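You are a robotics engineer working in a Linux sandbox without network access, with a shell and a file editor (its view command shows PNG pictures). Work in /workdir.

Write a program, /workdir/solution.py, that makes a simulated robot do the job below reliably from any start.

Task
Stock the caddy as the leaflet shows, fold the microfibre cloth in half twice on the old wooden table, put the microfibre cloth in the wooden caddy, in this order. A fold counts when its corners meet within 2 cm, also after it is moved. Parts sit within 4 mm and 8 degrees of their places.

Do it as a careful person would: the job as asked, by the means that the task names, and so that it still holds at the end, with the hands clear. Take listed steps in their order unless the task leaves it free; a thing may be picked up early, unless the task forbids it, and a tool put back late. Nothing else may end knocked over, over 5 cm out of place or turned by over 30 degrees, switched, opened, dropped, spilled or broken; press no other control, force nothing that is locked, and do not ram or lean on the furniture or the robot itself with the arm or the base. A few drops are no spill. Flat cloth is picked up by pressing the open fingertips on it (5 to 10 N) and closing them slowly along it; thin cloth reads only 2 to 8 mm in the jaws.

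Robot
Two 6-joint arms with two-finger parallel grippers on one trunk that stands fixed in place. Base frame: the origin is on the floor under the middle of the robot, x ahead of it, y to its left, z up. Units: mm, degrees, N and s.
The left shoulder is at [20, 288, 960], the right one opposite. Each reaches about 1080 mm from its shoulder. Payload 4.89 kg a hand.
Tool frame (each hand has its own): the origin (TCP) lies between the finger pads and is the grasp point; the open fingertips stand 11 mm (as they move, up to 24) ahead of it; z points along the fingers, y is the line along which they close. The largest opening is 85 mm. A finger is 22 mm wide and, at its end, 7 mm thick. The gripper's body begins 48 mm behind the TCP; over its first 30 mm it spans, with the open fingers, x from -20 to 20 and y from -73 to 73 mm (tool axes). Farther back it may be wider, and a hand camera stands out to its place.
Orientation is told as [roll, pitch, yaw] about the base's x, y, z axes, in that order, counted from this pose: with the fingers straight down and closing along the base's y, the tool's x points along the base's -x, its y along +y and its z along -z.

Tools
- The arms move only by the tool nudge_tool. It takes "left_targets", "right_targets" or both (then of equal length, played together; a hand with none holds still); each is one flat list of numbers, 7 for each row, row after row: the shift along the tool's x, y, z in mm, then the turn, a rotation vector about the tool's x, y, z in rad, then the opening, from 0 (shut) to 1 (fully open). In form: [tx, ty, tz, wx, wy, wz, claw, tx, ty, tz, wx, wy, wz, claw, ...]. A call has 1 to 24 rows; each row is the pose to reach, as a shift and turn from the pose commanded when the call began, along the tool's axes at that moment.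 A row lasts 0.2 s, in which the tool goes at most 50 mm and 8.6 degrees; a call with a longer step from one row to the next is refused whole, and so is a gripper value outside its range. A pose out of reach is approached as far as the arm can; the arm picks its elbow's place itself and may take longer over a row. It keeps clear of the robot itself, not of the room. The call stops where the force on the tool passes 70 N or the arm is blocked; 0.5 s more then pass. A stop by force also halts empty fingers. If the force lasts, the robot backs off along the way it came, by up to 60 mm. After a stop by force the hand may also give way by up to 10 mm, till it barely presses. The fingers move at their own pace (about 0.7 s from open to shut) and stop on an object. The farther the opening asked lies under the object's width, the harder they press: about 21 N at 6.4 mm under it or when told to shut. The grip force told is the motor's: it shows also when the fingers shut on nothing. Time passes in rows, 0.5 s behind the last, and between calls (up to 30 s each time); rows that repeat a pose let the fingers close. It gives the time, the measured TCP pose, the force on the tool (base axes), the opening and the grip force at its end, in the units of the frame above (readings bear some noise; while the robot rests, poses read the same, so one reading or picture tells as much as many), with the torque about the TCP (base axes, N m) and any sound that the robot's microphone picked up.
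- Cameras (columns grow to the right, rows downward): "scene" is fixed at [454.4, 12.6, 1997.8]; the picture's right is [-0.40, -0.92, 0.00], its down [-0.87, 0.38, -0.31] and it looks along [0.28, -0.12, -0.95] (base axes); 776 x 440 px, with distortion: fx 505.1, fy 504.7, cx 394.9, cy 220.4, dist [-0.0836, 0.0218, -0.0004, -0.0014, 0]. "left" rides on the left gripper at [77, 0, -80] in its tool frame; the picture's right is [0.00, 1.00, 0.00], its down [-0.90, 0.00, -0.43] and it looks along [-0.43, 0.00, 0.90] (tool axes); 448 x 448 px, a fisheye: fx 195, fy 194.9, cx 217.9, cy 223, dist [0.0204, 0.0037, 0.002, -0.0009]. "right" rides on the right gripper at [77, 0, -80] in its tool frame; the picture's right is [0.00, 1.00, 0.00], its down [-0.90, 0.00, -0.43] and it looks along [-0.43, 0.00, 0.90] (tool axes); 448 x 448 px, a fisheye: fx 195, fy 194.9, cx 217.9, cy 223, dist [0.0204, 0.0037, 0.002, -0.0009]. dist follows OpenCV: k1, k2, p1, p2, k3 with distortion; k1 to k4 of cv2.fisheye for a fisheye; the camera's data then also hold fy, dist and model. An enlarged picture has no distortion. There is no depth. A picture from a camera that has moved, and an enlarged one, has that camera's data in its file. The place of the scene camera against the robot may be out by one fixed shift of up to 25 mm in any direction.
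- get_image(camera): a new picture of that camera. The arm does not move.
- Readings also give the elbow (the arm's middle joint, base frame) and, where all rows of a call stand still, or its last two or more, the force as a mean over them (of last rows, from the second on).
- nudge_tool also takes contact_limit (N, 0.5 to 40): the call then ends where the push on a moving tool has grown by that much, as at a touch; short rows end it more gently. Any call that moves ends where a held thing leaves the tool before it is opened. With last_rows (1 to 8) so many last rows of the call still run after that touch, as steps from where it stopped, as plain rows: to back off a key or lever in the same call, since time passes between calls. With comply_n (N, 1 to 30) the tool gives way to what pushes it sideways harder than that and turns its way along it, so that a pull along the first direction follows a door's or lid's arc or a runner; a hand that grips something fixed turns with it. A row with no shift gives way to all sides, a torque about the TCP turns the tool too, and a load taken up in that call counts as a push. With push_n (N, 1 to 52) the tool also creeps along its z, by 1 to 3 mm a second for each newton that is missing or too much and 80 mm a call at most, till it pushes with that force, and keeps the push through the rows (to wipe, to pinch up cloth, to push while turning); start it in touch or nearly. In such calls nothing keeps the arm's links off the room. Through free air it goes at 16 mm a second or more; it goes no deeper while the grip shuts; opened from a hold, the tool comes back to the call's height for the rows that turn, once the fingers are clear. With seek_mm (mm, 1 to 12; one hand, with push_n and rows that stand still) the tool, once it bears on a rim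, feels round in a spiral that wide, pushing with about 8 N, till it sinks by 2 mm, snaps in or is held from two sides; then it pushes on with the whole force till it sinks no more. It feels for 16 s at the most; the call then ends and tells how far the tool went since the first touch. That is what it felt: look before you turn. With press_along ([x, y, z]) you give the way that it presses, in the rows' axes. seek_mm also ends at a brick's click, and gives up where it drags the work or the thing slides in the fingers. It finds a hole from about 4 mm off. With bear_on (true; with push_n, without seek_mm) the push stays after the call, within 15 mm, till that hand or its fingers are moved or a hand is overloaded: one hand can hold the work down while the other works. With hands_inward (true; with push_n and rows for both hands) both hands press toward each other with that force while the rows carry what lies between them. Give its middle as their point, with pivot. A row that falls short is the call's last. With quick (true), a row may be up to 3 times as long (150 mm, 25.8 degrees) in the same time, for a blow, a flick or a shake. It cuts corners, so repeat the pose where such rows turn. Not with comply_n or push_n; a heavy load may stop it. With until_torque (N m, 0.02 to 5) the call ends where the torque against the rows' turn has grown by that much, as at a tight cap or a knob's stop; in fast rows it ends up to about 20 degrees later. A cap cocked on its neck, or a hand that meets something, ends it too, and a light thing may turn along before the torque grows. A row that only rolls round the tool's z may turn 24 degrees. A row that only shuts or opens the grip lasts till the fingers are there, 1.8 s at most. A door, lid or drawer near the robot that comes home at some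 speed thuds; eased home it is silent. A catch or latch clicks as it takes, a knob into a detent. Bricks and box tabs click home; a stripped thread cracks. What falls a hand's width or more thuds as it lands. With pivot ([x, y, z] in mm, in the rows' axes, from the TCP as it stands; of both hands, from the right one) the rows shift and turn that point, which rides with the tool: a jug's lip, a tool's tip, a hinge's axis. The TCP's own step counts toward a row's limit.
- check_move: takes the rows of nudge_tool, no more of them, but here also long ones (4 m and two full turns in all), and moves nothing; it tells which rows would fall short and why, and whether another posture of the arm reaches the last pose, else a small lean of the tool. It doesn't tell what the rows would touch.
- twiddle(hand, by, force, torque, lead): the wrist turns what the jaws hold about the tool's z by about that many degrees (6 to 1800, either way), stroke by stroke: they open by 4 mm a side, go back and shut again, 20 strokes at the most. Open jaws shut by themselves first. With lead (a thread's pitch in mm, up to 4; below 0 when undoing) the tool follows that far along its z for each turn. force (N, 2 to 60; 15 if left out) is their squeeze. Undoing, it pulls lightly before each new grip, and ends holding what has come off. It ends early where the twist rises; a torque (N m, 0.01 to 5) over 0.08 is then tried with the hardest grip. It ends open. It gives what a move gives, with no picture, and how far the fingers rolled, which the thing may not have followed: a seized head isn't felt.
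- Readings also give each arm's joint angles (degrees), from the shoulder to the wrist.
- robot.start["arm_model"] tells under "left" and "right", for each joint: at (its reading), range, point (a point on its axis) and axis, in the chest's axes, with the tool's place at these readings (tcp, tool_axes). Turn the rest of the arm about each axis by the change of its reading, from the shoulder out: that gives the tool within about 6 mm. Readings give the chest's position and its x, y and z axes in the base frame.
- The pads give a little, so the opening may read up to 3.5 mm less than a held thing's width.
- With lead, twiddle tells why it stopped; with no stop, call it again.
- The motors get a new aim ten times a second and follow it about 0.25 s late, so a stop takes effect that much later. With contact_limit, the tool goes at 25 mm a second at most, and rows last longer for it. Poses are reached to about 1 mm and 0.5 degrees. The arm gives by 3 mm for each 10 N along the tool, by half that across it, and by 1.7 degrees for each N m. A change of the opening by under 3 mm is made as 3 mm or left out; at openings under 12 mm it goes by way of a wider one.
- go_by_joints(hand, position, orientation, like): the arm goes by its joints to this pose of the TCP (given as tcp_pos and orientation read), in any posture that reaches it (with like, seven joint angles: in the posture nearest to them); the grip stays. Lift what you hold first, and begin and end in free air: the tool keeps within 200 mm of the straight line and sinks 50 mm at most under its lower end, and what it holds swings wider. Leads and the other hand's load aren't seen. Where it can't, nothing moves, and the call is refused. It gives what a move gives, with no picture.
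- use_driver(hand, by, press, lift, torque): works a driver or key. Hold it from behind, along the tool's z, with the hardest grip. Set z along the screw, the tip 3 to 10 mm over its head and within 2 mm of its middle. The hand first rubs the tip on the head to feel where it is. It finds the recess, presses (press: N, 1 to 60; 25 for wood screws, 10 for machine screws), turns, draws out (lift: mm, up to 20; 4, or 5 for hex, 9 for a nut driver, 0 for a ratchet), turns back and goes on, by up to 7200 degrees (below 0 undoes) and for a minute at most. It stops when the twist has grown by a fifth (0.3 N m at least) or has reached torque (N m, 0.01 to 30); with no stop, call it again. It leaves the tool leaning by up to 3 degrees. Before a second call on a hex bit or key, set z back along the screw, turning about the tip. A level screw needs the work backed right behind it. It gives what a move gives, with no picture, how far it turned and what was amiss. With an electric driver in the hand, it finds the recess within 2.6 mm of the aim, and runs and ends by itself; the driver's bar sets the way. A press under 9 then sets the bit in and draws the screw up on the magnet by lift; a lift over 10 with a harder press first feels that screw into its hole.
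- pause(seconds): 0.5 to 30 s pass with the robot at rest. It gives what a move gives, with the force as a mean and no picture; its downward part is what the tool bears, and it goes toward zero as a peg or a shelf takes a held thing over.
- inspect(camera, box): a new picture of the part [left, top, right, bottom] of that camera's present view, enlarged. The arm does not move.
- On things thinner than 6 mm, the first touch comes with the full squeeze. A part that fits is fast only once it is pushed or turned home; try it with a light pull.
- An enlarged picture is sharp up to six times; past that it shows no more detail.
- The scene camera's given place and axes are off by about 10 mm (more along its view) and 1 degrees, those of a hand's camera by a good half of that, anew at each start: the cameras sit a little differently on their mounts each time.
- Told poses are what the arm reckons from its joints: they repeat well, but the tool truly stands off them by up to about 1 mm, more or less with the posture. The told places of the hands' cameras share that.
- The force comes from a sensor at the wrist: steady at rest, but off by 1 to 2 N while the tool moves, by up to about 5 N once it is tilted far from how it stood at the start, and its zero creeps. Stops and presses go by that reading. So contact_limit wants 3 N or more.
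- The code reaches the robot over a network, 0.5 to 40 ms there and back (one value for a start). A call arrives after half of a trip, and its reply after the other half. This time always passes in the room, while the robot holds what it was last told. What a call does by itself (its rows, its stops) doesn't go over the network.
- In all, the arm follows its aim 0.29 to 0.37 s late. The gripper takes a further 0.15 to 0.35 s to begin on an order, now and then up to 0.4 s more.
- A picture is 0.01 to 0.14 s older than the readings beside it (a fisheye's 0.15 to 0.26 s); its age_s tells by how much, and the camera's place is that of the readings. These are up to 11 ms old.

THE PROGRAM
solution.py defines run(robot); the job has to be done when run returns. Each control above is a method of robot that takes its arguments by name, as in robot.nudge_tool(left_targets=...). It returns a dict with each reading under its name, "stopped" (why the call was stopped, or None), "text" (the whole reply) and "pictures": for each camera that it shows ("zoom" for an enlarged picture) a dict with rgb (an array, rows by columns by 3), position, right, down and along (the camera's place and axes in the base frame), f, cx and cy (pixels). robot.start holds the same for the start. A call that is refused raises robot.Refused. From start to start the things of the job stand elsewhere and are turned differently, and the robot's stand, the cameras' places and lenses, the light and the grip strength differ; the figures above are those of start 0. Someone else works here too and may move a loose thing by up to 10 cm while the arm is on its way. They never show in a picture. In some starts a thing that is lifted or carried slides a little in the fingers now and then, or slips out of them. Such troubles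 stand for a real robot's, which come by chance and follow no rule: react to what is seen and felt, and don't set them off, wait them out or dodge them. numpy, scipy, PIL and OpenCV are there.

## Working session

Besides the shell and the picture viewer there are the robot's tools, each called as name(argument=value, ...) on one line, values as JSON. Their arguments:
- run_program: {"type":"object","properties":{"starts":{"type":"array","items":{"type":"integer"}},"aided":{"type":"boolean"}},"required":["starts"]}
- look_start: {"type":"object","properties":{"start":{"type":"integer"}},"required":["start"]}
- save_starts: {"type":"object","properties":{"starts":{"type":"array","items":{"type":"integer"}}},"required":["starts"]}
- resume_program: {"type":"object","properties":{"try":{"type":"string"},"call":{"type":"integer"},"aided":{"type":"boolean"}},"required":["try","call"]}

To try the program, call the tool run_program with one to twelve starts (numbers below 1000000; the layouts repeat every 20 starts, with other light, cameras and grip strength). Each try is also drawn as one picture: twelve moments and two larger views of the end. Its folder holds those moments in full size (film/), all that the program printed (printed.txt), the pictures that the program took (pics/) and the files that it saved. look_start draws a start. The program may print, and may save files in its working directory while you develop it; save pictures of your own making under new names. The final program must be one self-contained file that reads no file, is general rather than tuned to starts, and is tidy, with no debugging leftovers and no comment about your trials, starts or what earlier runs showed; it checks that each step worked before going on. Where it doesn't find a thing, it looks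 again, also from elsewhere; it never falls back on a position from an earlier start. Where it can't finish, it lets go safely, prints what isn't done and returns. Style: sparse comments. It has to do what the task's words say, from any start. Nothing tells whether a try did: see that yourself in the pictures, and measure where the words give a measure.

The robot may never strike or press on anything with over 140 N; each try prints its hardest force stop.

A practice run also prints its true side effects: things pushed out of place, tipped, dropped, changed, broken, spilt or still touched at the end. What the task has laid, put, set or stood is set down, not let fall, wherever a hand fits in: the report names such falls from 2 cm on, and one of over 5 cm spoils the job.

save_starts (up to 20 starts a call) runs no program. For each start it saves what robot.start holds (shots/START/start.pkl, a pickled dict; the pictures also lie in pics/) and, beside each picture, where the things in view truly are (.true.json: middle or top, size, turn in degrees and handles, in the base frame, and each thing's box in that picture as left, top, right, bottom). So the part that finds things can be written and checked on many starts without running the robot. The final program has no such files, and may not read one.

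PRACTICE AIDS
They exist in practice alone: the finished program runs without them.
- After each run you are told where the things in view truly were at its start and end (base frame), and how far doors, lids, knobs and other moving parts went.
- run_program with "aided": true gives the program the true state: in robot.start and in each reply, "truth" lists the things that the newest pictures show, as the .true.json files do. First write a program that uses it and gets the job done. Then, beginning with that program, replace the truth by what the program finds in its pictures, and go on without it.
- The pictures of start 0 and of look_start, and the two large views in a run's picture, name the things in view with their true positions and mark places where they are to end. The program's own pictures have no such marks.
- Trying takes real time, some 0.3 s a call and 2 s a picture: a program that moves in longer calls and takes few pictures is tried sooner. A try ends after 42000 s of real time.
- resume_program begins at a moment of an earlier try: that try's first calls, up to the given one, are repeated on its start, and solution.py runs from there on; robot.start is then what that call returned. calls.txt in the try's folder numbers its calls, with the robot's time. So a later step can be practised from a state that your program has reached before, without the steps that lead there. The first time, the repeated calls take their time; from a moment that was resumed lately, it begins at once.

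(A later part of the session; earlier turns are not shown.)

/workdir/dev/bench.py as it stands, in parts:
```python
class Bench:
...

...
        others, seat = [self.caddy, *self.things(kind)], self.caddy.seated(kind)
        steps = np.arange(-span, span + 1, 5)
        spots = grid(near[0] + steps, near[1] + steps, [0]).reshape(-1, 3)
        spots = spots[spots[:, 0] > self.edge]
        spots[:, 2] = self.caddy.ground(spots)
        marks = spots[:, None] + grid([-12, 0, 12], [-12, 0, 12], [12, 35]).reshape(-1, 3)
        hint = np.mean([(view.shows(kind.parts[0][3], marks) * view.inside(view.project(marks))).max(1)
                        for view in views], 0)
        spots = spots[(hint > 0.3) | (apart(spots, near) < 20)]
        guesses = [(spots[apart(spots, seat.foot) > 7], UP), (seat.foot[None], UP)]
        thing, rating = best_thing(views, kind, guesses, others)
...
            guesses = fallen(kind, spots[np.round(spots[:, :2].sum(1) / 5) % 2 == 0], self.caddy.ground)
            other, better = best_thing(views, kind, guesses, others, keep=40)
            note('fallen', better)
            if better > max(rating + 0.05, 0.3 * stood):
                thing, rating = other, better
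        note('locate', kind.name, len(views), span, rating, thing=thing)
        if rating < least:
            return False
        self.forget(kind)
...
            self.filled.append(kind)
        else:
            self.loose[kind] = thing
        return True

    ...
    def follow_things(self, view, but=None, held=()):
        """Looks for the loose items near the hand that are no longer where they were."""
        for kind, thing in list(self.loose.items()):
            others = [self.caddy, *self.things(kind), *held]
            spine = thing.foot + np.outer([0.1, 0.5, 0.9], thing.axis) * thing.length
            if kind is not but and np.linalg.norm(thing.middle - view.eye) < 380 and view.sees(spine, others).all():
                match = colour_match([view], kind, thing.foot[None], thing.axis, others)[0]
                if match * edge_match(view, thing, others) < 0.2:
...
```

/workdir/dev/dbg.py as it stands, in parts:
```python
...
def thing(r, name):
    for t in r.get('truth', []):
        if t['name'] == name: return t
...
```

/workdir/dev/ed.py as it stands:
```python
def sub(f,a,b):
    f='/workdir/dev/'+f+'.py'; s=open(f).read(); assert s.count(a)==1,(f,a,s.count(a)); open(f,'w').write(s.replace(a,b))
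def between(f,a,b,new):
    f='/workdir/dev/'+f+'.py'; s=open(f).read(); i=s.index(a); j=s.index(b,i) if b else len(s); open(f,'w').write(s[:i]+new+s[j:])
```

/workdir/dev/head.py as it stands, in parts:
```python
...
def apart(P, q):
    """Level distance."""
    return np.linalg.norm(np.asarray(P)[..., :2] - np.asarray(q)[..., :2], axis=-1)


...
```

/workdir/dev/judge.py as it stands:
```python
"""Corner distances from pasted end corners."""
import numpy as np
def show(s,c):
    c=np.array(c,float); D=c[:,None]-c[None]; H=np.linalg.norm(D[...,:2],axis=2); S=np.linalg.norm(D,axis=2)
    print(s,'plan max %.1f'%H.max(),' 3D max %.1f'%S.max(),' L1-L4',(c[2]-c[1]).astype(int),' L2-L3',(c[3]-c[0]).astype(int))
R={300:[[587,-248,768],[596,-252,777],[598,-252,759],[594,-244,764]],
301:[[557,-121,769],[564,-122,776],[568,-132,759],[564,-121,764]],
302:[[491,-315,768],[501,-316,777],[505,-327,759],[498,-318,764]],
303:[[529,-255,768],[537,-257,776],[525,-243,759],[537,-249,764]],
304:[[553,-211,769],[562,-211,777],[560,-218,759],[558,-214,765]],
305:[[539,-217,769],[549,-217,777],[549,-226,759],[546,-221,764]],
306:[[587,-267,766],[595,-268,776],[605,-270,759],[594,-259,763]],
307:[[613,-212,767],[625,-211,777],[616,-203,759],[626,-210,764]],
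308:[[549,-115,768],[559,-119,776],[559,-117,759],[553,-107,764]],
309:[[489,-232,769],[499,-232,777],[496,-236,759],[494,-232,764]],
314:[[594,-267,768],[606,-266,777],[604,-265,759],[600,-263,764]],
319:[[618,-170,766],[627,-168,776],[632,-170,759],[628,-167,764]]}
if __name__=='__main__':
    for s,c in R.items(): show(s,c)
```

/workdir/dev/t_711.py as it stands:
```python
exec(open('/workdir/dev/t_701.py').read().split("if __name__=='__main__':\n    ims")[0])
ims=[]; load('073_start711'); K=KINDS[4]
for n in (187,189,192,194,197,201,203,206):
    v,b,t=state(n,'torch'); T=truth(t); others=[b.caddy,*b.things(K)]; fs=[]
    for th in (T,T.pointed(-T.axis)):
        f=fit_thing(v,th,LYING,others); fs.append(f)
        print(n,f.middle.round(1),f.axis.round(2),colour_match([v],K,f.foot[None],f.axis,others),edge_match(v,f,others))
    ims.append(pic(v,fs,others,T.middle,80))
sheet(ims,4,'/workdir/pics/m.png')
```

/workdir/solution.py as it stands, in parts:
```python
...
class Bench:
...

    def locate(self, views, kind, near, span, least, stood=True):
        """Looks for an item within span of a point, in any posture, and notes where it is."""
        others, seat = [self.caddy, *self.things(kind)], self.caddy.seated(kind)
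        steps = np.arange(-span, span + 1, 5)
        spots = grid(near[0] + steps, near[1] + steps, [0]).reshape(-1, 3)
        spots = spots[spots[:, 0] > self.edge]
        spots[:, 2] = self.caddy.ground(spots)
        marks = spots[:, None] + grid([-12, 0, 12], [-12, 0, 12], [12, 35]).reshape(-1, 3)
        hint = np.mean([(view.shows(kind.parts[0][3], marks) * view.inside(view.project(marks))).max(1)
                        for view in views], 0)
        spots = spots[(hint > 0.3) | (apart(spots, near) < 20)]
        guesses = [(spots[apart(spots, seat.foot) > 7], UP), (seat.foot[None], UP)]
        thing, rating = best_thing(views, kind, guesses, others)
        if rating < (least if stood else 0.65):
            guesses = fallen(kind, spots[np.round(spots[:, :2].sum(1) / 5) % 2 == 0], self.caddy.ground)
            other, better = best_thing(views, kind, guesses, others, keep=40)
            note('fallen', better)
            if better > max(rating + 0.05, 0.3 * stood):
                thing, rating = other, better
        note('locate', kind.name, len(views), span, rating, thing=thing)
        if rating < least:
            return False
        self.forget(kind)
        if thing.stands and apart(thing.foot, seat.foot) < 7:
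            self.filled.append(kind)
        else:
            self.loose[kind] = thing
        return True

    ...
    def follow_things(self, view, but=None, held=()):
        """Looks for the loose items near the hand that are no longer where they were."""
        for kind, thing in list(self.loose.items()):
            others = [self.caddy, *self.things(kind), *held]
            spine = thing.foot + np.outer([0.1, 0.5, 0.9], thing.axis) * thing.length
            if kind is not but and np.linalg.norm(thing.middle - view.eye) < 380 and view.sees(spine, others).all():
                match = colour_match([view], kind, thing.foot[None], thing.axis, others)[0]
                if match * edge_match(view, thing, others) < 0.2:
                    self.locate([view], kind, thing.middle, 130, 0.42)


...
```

```bash
cd /workdir && grep -n "b - a >= 2" dev/items.py; python - <<'F'
exec(open('/workdir/dev/ed.py').read())
sub('bench','''    def locate(self, views, kind, near, span, least, stood=True):
        """Looks for an item within span of a point, in any posture, and notes where it is."""''','''    def locate(self, views, kind, near, span, least, stood=True, may_lie=True):
        """Looks for an item within span of a point, and notes where it is."""''')
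sub('bench',"        if rating < (least if stood else 0.65):","        if may_lie and rating < (least if stood else 0.65):")
sub('bench',"if thing.stands and apart(thing.foot, seat.foot) < 7:","if thing.stands and np.linalg.norm(thing.foot - seat.foot) < 7:")
sub('bench',"self.locate([view], kind, thing.middle, 130, 0.42)","self.locate([view], kind, thing.middle, 130, 0.42, may_lie=not thing.stands)")
F
python dev/t_711.py
for s in 700 704 709; do echo == $s; grep -v " caddy " runs/073_start$s/notes.txt | awk '/DROPPED torch/{f=1} /RESULT torch/{f=0} f' | grep -v "fallen\|travel" | cut -c1-150 | head -48; done
```

```text
84:                colours += [colour if b - a >= 2 else 'any'] * 8
187 [ 947.2 -165.   765. ] [0.23 0.97 0.03] [0.85] 0.927894660431318
187 [ 947.6 -163.3  765.1] [-0.23 -0.97 -0.03] [0.82] 0.6994891533245885
189 [ 947.6 -164.9  765. ] [0.24 0.97 0.03] [0.91] 0.9489677259022844
189 [ 947.9 -163.5  765.1] [-0.23 -0.97 -0.03] [0.93] 0.6377325238685106
192 [ 947.4 -163.7  765. ] [0.23 0.97 0.03] [0.6] 0.800409834760668
192 [ 947.3 -162.7  765.1] [-0.24 -0.97 -0.03] [0.58] 0.6384714421338313
194 [ 948.1 -164.   765. ] [0.25 0.97 0.03] [0.26] 0.7242794424182578
194 [ 948.4 -162.8  765.1] [-0.26 -0.97 -0.03] [0.4] 0.783205654054031
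197 [ 947.5 -164.3  765. ] [0.24 0.97 0.03] [0.87] 0.8517439886298811
197 [ 947.9 -162.8  765.1] [-0.22 -0.98 -0.03] [0.88] 0.5680339855664539
201 [ 947.9 -165.1  765. ] [0.24 0.97 0.03] [0.85] 0.8256342271568243
201 [ 947.7 -164.1  765. ] [-0.21 -0.98 -0.03] [0.81] 0.5797725208932212
203 [ 947.8 -166.1  765. ] [0.24 0.97 0.03] [0.47] 0.8544271231687032
203 [ 947.7 -164.4  765. ] [-0.21 -0.98 -0.03] [0.74] 0.5782575456616822
206 [ 948.3 -164.9  765. ] [0.25 0.97 0.03] [0.87] 0.7403451825064964
206 [ 949.1 -163.6  765.1] [-0.21 -0.98 -0.03] [0.39] 0.5244487599535563
== 700
153   315 DROPPED torch from [137.2  -0.7  20.4] to [151.3  19.7  48.3] 23
153   315 RETRY torch dropped
159   323 locate torch 2 450 0.33 [ 896.7 -138.4  808.8] tilt 0.00 err [ 16.7  23.6 -19.2] 23
161   338 locate torch 3 450 0.33 [480.5  35.1 765.5] tilt 90.00 err [-399.5  197.1  -62.5] 23
163   356 locate torch 3 450 0.33 [ 889.2 -150.3  838.8] tilt 0.00 err [ 9.2 11.7 10.8] 23
165   374 locate torch 3 450 0.24 [ 886.4 -141.5  838.8] tilt 0.00 err [ 6.4 20.5 10.8] 23
167   392 locate torch 3 450 0.36 [ 888.2 -132.6  793. ] tilt 90.00 err [  8.2  29.4 -35. ] 23
167   392 plan 16 -31.22 (2, 8)
170   416 locate torch 1 15 0.21 [ 886.5 -134.7  838.8] tilt 0.00 err [ 6.5 27.3 10.8] 23
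170   416 locate torch 1 130 0.29 [ 871.8 -169.7  795.5] tilt 90.00 err [ -8.2  -7.7 -32.5] 23
170   416 RETRY torch it is not where it was
176   431 locate torch 2 450 0.35 [481.2 102.2 765.5] tilt 90.00 err [-398.8  264.2  -62.5] 23
176   431 plan 16 26.68 (0, 30)
179   450 locate torch 1 15 0.22 [478.   91.3 765.5] tilt 90.00 err [-402.   253.3  -62.5] 23
179   450 locate torch 1 130 0.17 [484.2  49.4 765.5] tilt 90.00 err [-395.8  211.4  -62.5] 23
179   450 RETRY torch it is not where it was
185   466 locate torch 2 450 0.68 [ 902.7 -185.2  779.7] tilt 110.40 err [ 22.7 -23.2 -48.3] 23
185   466 plan 16 -28.81 (2, 10)
188   481 locate torch 1 15 0.26 [ 880.3 -187.1  793. ] tilt 90.00 err [  0.3 -25.1 -35. ] 23
189   485 plan 16 -inf None
189   485 plan 8 5.85 (0, 33)
191   492 locate torch 1 15 0.22 [ 875.9 -184.   796.8] tilt 72.70 err [ -4.1 -22.  -31.2] 23
192   495 plan 16 -38.83 (2, 33)
194   500 locate torch 1 15 0.21 [ 893.9 -166.1  788. ] tilt 110.80 err [ 13.9  -4.1 -40. ] 23
194   500 locate torch 1 130 0.31 [884.2 -68.1 793. ] tilt 90.00 err [  4.2  93.9 -35. ] 23
194   500 RETRY torch it is not where it was
200   516 locate torch 2 450 0.40 [ 889.9 -150.4  838.8] tilt 0.00 err [ 9.9 11.6 10.8] 23
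200   516 plan 16 28.05 (0, 12)
202   531 locate torch 1 15 0.21 [ 886.7 -154.1  838.8] tilt 0.00 err [ 6.7  6.9 10.8] 23
202   531 locate torch 1 130 0.23 [ 898.3 -117.8  808.8] tilt 0.00 err [ 18.3  43.2 -19.2] 23
202   531 RETRY torch it is not where it was
208   545 locate torch 2 450 0.32 [ 890.2 -149.8  838.8] tilt 0.00 err [10.2 11.2 10.8] 23
210   560 locate torch 3 450 0.35 [ 882.1 -158.9  838.8] tilt 0.00 err [ 2.1  2.1 10.8] 23
210   560 plan 16 31.34 (0, 0)
212   581 locate torch 1 15 0.31 [ 884.6 -178.9  795.5] tilt 90.00 err [-12.4 -12.9 -28.5] 37
213   584 plan 16 -20.07 (2, 0)
216   595 locate torch 1 15 0.22 [ 881.2 -205.   795.5] tilt 90.00 err [-15.8 -39.  -28.5] 37
217   598 plan 16 -45.49 (2, 33)
221   614 locate torch 1 15 0.24 [ 876.9 -178.1  788.1] tilt 108.80 err [-20.1 -12.1 -35.9] 37
222   617 plan 16 -inf None
222   617 plan 8 -inf None
222   617 RETRY torch there is no room for the fingers
225   623     right hand out of reach, approached as far as the arm can row 2 (row 2: joint 3 at its end (1 is at the shoulder); short by 3.0 mm and 3
230   633 locate torch 2 450 0.43 [ 908.5 -169.8  785. ] tilt 106.50 err [ 11.5  -3.8 -39. ] 37
230   633 plan 16 -inf None
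230   633 plan 8 -inf None
230   633 RETRY torch there is no room for the fingers
236   652 locate torch 2 450 0.44 [ 905.8 -166.5  782. ] tilt 109.30 err [  8.8  -0.5 -42. ] 37
== 704
179   391 DROPPED torch from [ 181.3 -141.3   -9.9] to [ 155.4 -104.5   21.8] 42
179   391 RETRY torch dropped
185   400 locate torch 2 450 0.53 [ 858.3 -220.4  780.1] tilt 110.50 err [  2.3  12.6 -20.9] 42
185   400 plan 16 19.59 (0, 51)
188   422 locate torch 1 15 0.53 [ 853.1 -231.2  796.2] tilt 72.30 err [-2.9  1.8 -4.8] 42
189   425 plan 16 -inf None
189   425 plan 8 -inf None
189   425 RETRY torch there is no room for the fingers
192   433     right hand out of reach, approached as far as the arm can row 4 (row 4: joint 3 at its end (1 is at the shoulder); short by 3.0 mm and 3
197   443 locate torch 2 450 0.58 [ 857.2 -223.1  786.4] tilt 107.20 err [  1.2   9.9 -14.6] 42
197   443 plan 16 21.54 (0, 47)
199   462 locate torch 1 15 0.46 [ 847.8 -214.4  796.5] tilt 71.90 err [-8.2 18.6 -4.5] 42
200   465 plan 16 -inf None
200   465 plan 8 -inf None
200   465 RETRY torch there is no room for the fingers
206   481 locate torch 2 450 0.58 [ 858.2 -222.9  783.6] tilt 107.30 err [  2.2  10.1 -17.4] 42
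206   481 plan 16 14.53 (0, 47)
209   502 locate torch 1 15 0.51 [ 852.9 -229.6  792.7] tilt 70.20 err [-3.1  3.4 -8.3] 42
210   506 plan 16 -inf None
210   506 plan 8 -inf None
210   506 RETRY torch there is no room for the fingers
216   521 locate torch 2 450 0.58 [ 857.3 -222.7  786.7] tilt 107.10 err [  1.3  10.3 -14.3] 42
216   521 plan 16 14.00 (0, 47)
218   540 locate torch 1 15 0.56 [ 842.5 -203.3  799.1] tilt 70.10 err [-13.5  29.7  -1.9] 42
219   543 plan 16 -inf None
219   543 plan 8 -inf None
219   543 RETRY torch there is no room for the fingers
225   558 locate torch 2 450 0.57 [ 858.8 -223.8  783.2] tilt 106.60 err [  2.8   9.2 -17.8] 42
225   558 plan 16 6.57 (0, 47)
228   580 locate torch 1 15 0.53 [ 853.8 -231.8  794.4] tilt 69.60 err [-2.2  1.2 -6.6] 42
229   584 plan 16 -inf None
229   584 plan 8 -inf None
229   584 RETRY torch there is no room for the fingers
235   597 locate torch 2 450 0.55 [ 857.6 -222.5  785.5] tilt 107.50 err [  1.6  10.5 -15.5] 42
235   597 plan 16 3.67 (0, 47)
237   615 locate torch 1 15 0.56 [ 854.7 -231.   796.2] tilt 71.00 err [-1.3  2.  -4.8] 42
238   618 plan 16 -inf None
238   618 plan 8 -inf None
238   618 RETRY torch there is no room for the fingers
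244   633 locate torch 2 450 0.57 [ 856.6 -223.4  789.5] tilt 107.60 err [  0.6   9.6 -11.5] 42
244   633 plan 16 -0.20 (0, 48)
247   655 locate torch 1 15 0.51 [ 852.9 -229.8  791.9] tilt 69.80 err [-3.1  3.2 -9.1] 42
248   658 plan 16 -inf None
248   658 plan 8 -inf None
248   658 RETRY torch there is no room for the fingers
254   673 locate torch 2 450 0.59 [ 857.2 -223.5  787.2] tilt 105.60 err [  1.2   9.5 -13.8] 42
254   673 plan 16 1.40 (0, 46)
256   690 locate torch 1 15 0.45 [ 846.1 -211.3  797.6] tilt 70.50 err [-9.9 21.7 -3.4] 42
== 709
149   325 DROPPED torch from [ -66.5 -126.2  -10.4] to [-142.2  -64.6    4.9] 104
149   325 RETRY torch dropped
155   333 locate torch 2 450 0.56 [ 491.7 -222.   781.7] tilt 110.20 err [ 0.7 -1.  -3.3] 104
155   333 plan 16 -inf None
155   333 roll [ 489.5 -260.   807.3] [-1.   0.2  0. ] [ 0.  0. -1.] [-29.6   4.9   0. ]
157   349 locate torch 1 15 0.40 [ 491.8 -223.8  784.1] tilt 109.70 err [ 0.8 -2.8 -0.9] 104
157   349 RETRY torch there is no room for the fingers
163   359 locate torch 2 450 0.48 [ 492.  -222.4  782. ] tilt 111.10 err [ 1.  -1.4 -3. ] 104
163   359 plan 16 -inf None
163   359 roll [ 491.  -260.2  807. ] [-1.   0.1  0. ] [ 0.  0. -1.] [-29.7   4.    0. ]
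165   374 locate torch 1 15 0.46 [ 492.7 -223.9  781.8] tilt 108.20 err [ 1.7 -2.9 -3.2] 104
165   374 RETRY torch there is no room for the fingers
171   384 locate torch 2 450 0.55 [ 491.6 -221.4  783.8] tilt 107.00 err [ 0.6 -0.4 -1.2] 104
171   384 plan 16 -inf None
171   384 roll [ 489.9 -260.   811.5] [-1.   0.1  0. ] [ 0.  0. -1.] [-29.7   4.4   0. ]
173   399 locate torch 1 15 0.43 [ 492.  -223.8  784. ] tilt 108.80 err [ 1.  -2.8 -1. ] 104
173   399 RETRY torch there is no room for the fingers
179   408 locate torch 2 450 0.51 [ 491.9 -221.9  784.1] tilt 110.00 err [ 0.9 -0.9 -0.9] 104
179   408 plan 16 -inf None
179   408 roll [ 490.6 -260.   809.8] [-1.   0.1  0. ] [ 0.  0. -1.] [-29.7   4.1   0. ]
181   424 locate torch 1 15 0.49 [ 492.4 -223.7  782.9] tilt 108.80 err [ 1.4 -2.7 -2.1] 104
181   424 RETRY torch there is no room for the fingers
187   433 locate torch 2 450 0.52 [ 491.9 -222.5  780.8] tilt 110.60 err [ 0.9 -1.5 -4.2] 104
187   433 plan 16 -inf None
187   433 roll [ 490.9 -260.4  806.1] [-1.   0.1  0. ] [ 0.  0. -1.] [-29.7   4.    0. ]
189   448 locate torch 1 15 0.48 [ 492.4 -224.2  782.7] tilt 109.20 err [ 1.4 -3.2 -2.3] 104
189   448 RETRY torch there is no room for the fingers
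195   458 locate torch 2 450 0.50 [ 490.8 -221.8  782.9] tilt 108.50 err [-0.2 -0.8 -2.1] 104
195   458 plan 16 -inf None
195   458 roll [ 492.  -260.1  809.6] [-1.   0.1  0. ] [ 0.  0. -1.] [-29.9   2.3   0. ]
197   473 locate torch 1 15 0.49 [ 492.1 -223.7  783.9] tilt 110.00 err [ 1.1 -2.7 -1.1] 104
197   473 RETRY torch there is no room for the fingers
203   483 locate torch 2 450 0.50 [ 491.7 -221.7  783.6] tilt 110.10 err [ 0.7 -0.7 -1.4] 104
203   483 plan 16 -inf None
203   483 roll [ 490.4 -259.7  809.3] [-1.   0.1  0. ] [ 0.  0. -1.] [-29.7   4.2   0. ]
205   498 locate torch 1 15 0.47 [ 493.1 -223.9  781.2] tilt 108.30 err [ 2.1 -2.9 -3.8] 104
205   498 RETRY torch there is no room for the fingers
211   508 locate torch 2 450 0.52 [ 491.7 -221.8  782. ] tilt 109.30 err [ 0.7 -0.8 -3. ] 104
211   508 plan 16 -inf None
211   508 plan 8 -inf None
211   508 RETRY torch there is no room for the fingers
217   528 locate torch 2 450 0.51 [ 489.2 -220.1  776.1] tilt 114.40 err [-1.8  0.9 -8.9] 104
217   528 plan 16 -inf None
217   528 plan 8 -inf None
217   528 RETRY torch there is no room for the fingers
223   548 locate torch 2 450 0.49 [ 490.1 -216.9  779.4] tilt 110.10 err [-0.9  4.1 -5.6] 104
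223   548 plan 16 -inf None
223   548 plan 8 -inf None
```

```bash
cd /workdir && sed -n 1,30p dev/j28.py | cut -c1-250; ls runs/071_start667; cat runs/071_start667/printed.txt; for f in j61 j64 j65 j71; do python dev/$f.py | grep -v "^ *seat" | cut -c1-200; done
```

```text
import numpy as np
exec(open('/workdir/dev/judge.py').read().split("R={")[0])
HOLES=np.array([(120,-58),(122,58),(76,0),(69,-76),(138,1),(69,76)],float)
def seats(s,caddy,items):
    a=np.radians(caddy[2]+90); R=np.array([[np.cos(a),-np.sin(a)],[np.sin(a),np.cos(a)]])
    d=np.linalg.norm((np.array(items)[:,:2]-caddy[:2])@R-HOLES,axis=1)
    print('    seats',d.round(1),'z',np.array(items)[:,2]-[786,782,812,807,815,809])
R={320:([730,-178,-90],[[850,-238,786],[853,-122,782],[806,-179,812],[799,-255,807],[868,-179,815],[800,-102,809]],[[592,-253,766],[601,-252,776],[610,-254,759],[599,-246,762]]),
321:([698,-45,-90],[[818,-103,786],[821,12,782],[775,-45,812],[767,-121,807],[835,-45,815],[767,32,809]],[[556,-119,767],[565,-117,777],[571,-126,759],[566,-120,764]]),
322:([630,-246,-91],[[749,-308,786],[753,-192,782],[706,-248,812],[698,-324,807],[767,-248,815],[700,-172,809]],[[495,-320,769],[508,-319,777],[504,-324,759],[503,-325,765]]),
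323:([668,-184,-93],[[785,-247,786],[791,-133,782],[743,-188,812],[732,-264,807],[805,-190,815],[739,-111,809]],[[523,-257,769],[535,-256,777],[530,-260,759],[530,-260,765]]),
330:([647,-142,-94],[[763,-206,786],[772,-91,782],[722,-146,812],[711,-221,807],[784,-150,815],[720,-70,809]],[[502,-206,769],[513,-210,777],[508,-213,759],[508,-209,765]]),
331:([634,-137,-92],[[753,-198,786],[757,-83,782],[709,-139,812],[700,-216,807],[771,-141,815],[704,-64,809]],[[492,-207,770],[502,-210,777],[499,-216,759],[498,-213,765]]),
332:([648,-145,-90],[[769,-203,786],[770,-86,782],[724,-144,812],[718,-221,807],[785,-144,815],[717,-68,809]],[[507,-216,768],[514,-219,776],[521,-224,759],[514,-213,764]]),
333:([654,-130,-90],[[775,-187,786],[776,-72,782],[729,-129,812],[723,-206,807],[792,-127,815],[723,-52,809]],[[521,-204,767],[530,-207,776],[537,-210,759],[532,-203,764]]),
335:([640,-94,-90],[[761,-151,786],[762,-35,782],[717,-94,812],[709,-169,807],[778,-92,815],[708,-17,809]],[[498,-163,769],[508,-170,776],[502,-164,759],[500,-154,764]]),
336:([661,-150,-94],[[777,-216,786],[787,-101,782],[738,-156,812],[725,-232,807],[798,-159,815],[735,-80,809]],[[518,-216,769],[531,-217,777],[525,-216,759],[524,-217,765]]),
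337:([696,-102,-90],[[816,-161,786],[818,-44,782],[771,-103,812],[764,-178,807],[833,-102,815],[765,-27,809]],[[556,-181,769],[567,-180,777],[564,-184,759],[561,-180,764]]),
338:([765,-141,-88],[[887,-194,786],[885,-79,782],[841,-139,812],[836,-214,807],[903,-135,815],[831,-62,809]],[[631,-218,769],[643,-223,777],[640,-221,759],[639,-216,765]])}
if __name__=='__main__':
    for s,(c,i,k) in R.items(): show(s,k); seats(s,np.array(c,float),i)
calls.txt
film
film.png
pics
printed.txt
solution.py
Done: the caddy is stocked, and the cloth lies in it, folded twice.
530 plan max 11.7  3D max 19.1  L1-L4 [ -5   4 -18]  L2-L3 [ 3  3 -6]
531 plan max 13.0  3D max 18.8  L1-L4 [ -5   2 -18]  L2-L3 [ 7 -1 -4]
532 plan max 13.9  3D max 19.1  L1-L4 [ -6   2 -18]  L2-L3 [ 4 -3 -5]
533 plan max 13.3  3D max 18.1  L1-L4 [ -1  -1 -18]  L2-L3 [ 9 -3 -4]
534 plan max 14.0  3D max 18.2  L1-L4 [  3   0 -18]  L2-L3 [ 8  4 -3]
535 plan max 11.7  3D max 18.1  L1-L4 [  1   1 -18]  L2-L3 [ 7  3 -4]
536 plan max 15.8  3D max 17.7  L1-L4 [  2  -3 -17]  L2-L3 [10 -2 -3]
537 plan max 13.2  3D max 18.1  L1-L4 [  2  -1 -18]  L2-L3 [10 -3 -4]
538 plan max 14.1  3D max 18.3  L1-L4 [  1   3 -18]  L2-L3 [10  0 -3]
539 plan max 14.6  3D max 17.1  L1-L4 [  2   1 -17]  L2-L3 [10  0 -3]
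542 plan max 17.0  3D max 19.9  L1-L4 [ -7   5 -18]  L2-L3 [ 6 -5 -4]
547 plan max 14.6  3D max 18.3  L1-L4 [  1   3 -18]  L2-L3 [ 9  2 -3]
600 plan max 10.8  3D max 18.9  L1-L4 [ -5  -3 -18]  L2-L3 [ 4 -2 -4]
601 plan max 13.9  3D max 18.8  L1-L4 [  2  -5 -18]  L2-L3 [ 8 -1 -4]
602 plan max 17.1  3D max 18.5  L1-L4 [  5   4 -17]  L2-L3 [ 9  5 -2]
603 plan max 11.0  3D max 18.5  L1-L4 [ -1   4 -18]  L2-L3 [ 6  6 -4]
604 plan max 13.0  3D max 17.1  L1-L4 [  1   2 -17]  L2-L3 [ 8  2 -3]
605 plan max 12.0  3D max 18.7  L1-L4 [ -4   3 -18]  L2-L3 [ 5  5 -5]
606 plan max 14.0  3D max 18.1  L1-L4 [  2   1 -18]  L2-L3 [ 6  5 -4]
607 plan max 17.7  3D max 18.9  L1-L4 [  7   0 -17]  L2-L3 [ 6  7 -3]
608 plan max 16.1  3D max 17.7  L1-L4 [  5  -1 -17]  L2-L3 [ 8  3 -3]
609 plan max 14.0  3D max 18.7  L1-L4 [  5  -1 -18]  L2-L3 [ 6  6 -4]
614 plan max 13.0  3D max 18.1  L1-L4 [  0   2 -18]  L2-L3 [ 8  4 -4]
619 plan max 11.2  3D max 18.0  L1-L4 [  0   0 -18]  L2-L3 [ 8  1 -4]
574 plan max 12.4  3D max 17.3  L1-L4 [  0   3 -17]  L2-L3 [ 5  9 -4]
610 plan max 15.3  3D max 20.1  L1-L4 [ -8  -4 -18]  L2-L3 [ 6 -5 -4]
611 plan max 15.2  3D max 18.2  L1-L4 [ -2   2 -18]  L2-L3 [ 9 -2 -4]
613 plan max 12.0  3D max 18.2  L1-L4 [  2   2 -18]  L2-L3 [ 7  6 -4]
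615 plan max 11.2  3D max 18.0  L1-L4 [  0   1 -18]  L2-L3 [ 6  3 -4]
616 plan max 12.4  3D max 18.2  L1-L4 [  2   2 -18]  L2-L3 [ 8  1 -3]
617 plan max 10.4  3D max 18.0  L1-L4 [  0  -1 -18]  L2-L3 [ 5  2 -4]
618 plan max 14.6  3D max 18.2  L1-L4 [  2   2 -18]  L2-L3 [ 9  4 -2]
627 plan max 13.3  3D max 18.1  L1-L4 [ -1  -2 -18]  L2-L3 [ 8 -1 -4]
634 plan max 12.4  3D max 18.1  L1-L4 [  2  -1 -18]  L2-L3 [ 5  3 -5]
660 plan max 16.5  3D max 17.7  L1-L4 [  4   3 -17]  L2-L3 [10  4 -1]
661 plan max 12.4  3D max 19.0  L1-L4 [ -6   0 -18]  L2-L3 [ 2  1 -6]
663 plan max 14.3  3D max 18.3  L1-L4 [ -3   1 -18]  L2-L3 [ 8  0 -4]
664 plan max 10.0  3D max 18.1  L1-L4 [ -1   1 -18]  L2-L3 [ 5  5 -4]
665 plan max 16.1  3D max 18.5  L1-L4 [  3  -3 -18]  L2-L3 [ 9  1 -3]
666 plan max 12.2  3D max 18.4  L1-L4 [  2   3 -18]  L2-L3 [ 5  5 -4]
667 plan max 20.2  3D max 21.8  L1-L4 [  5  -5 -18]  L2-L3 [12 -4 -3]
668 plan max 12.2  3D max 18.1  L1-L4 [ -2   0 -18]  L2-L3 [ 8  1 -4]
669 plan max 12.0  3D max 18.7  L1-L4 [ -4   3 -18]  L2-L3 [ 5  5 -5]
670 plan max 15.3  3D max 17.7  L1-L4 [  5   1 -17]  L2-L3 [ 9  3 -3]
671 plan max 16.3  3D max 18.2  L1-L4 [  4   5 -17]  L2-L3 [12  1  0]
```

```bash
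cd /workdir && head -c 900 runs/071_start662/calls.txt; echo; for d in runs/0{53,56,60,61,62,64,65,71}_*; do n=$(wc -l < $d/calls.txt); echo -n "$(basename $d | sed 's/_start/:/'):$n "; done; echo; grep -l "slipped" runs/0{43,48,52,69,70,73}_*/notes.txt | wc -l; ls -d runs/0{43,48,52,69,70,73}_* | wc -l; grep -h -B3 -A2 "slipped" runs/0{43,48,52,69,70,73}_*/notes.txt | grep "TRUTH" | cut -c1-130
```

```text
1 4.2 s nudge_tool
2 7.3 s nudge_tool
3 7.3 s get_image
4 10.2 s nudge_tool
5 10.2 s get_image
6 13.5 s nudge_tool
7 13.5 s get_image
8 16.6 s nudge_tool
9 16.6 s get_image
10 22.1 s nudge_tool
11 24.6 s nudge_tool
12 24.6 s get_image
13 28.7 s nudge_tool
14 28.7 s get_image
15 46.3 s nudge_tool
16 48.4 s nudge_tool
17 48.4 s get_image
18 52.9 s nudge_tool
19 52.9 s get_image
20 55.0 s nudge_tool
21 56.9 s nudge_tool
22 59.0 s nudge_tool
23 59.0 s inspect
24 70.2 s nudge_tool
25 70.2 s get_image
26 70.5 s inspect
27 78.4 s nudge_tool
28 78.4 s get_image
29 78.5 s inspect
30 80.3 s nudge_tool
31 83.0 s nudge_tool
32 85.1 s nudge_tool
33 86.8 s nudge_tool
34 93.5 s nudge_tool
35 93.5 s get_image
36 97.5 s nudge_tool
37 97.5 s get_image
38 98.9 s nudge_tool
39 100.6 s nudge_tool
40 102.7 s nudge_tool
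41 102.7 s inspect
42 107.2 s nudge_tool
43 107.2 s get_image
44 107.3 s inspect
45 115.9 s
053:421:200 053:425:205 053:426:207 053:427:207 053:430:204 053:432:201 053:433:206 053:434:206 053:435:200 053:436:208 053:437:208 053:439:217 056:440:232 056:442:209 056:443:212 056:444:208 056:448:204 056:449:209 056:451:215 056:458:216 056:461:226 056:467:207 056:474:235 056:479:214 060:500:214 060:501:203 060:502:210 060:503:227 060:504:209 060:505:213 060:506:211 060:507:209 060:508:223 060:509:214 060:514:205 060:519:215 061:530:205 061:531:213 061:532:203 061:533:211 061:534:209 061:535:244 061:536:205 061:537:209 061:538:252 061:539:242 061:542:215 061:547:220 062:560:243 062:561:203 062:563:211 062:564:212 062:565:211 062:566:215 062:568:207 062:569:210 062:574:195 062:579:212 062:581:207 062:587:207 064:600:221 064:601:202 064:602:215 064:603:217 064:604:218 064:605:223 064:606:209 064:607:209 064:608:204 064:609:207 064:614:215 064:619:217 065:574:206 065:610:207 065:611:213 065:612:178 065:613:208 065:615:204 065:616:209 065:617:207 065:618:218 065:627:229 065:634:202 071:660:215 071:661:202 071:662:220 071:663:221 071:664:208 071:665:210 071:666:213 071:667:212 071:668:203 071:669:210 071:670:207 071:671:212 
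7
60
 38   103    TRUTH moved orange screw jar [683.0, -341.0, 781.0] [742.0, -317.0, 780.0] 0
 46   109    TRUTH moved green grease tub [733.0, -195.0, 776.0] [748.0, -201.0, 776.0] 0
 47   111    TRUTH moved green grease tub [748.0, -201.0, 776.0] [756.0, -206.0, 776.0] 0
101   223    TRUTH moved yellow oil bottle [841.0, -247.0, 801.0] [775.0, -182.0, 807.0] 1
102   225    TRUTH moved yellow oil bottle [775.0, -182.0, 807.0] [773.0, -180.0, 801.0] 0
154   316    TRUTH moved small black torch [917.0, -116.0, 809.0] [885.0, -179.0, 765.0] 89
155   318    TRUTH moved small black torch [885.0, -179.0, 765.0] [1118.0, -356.0, 15.0] 88
234   697    TRUTH moved blue cleaner can [833.0, -280.0, 769.0] [848.0, -278.0, 769.0] 90
```

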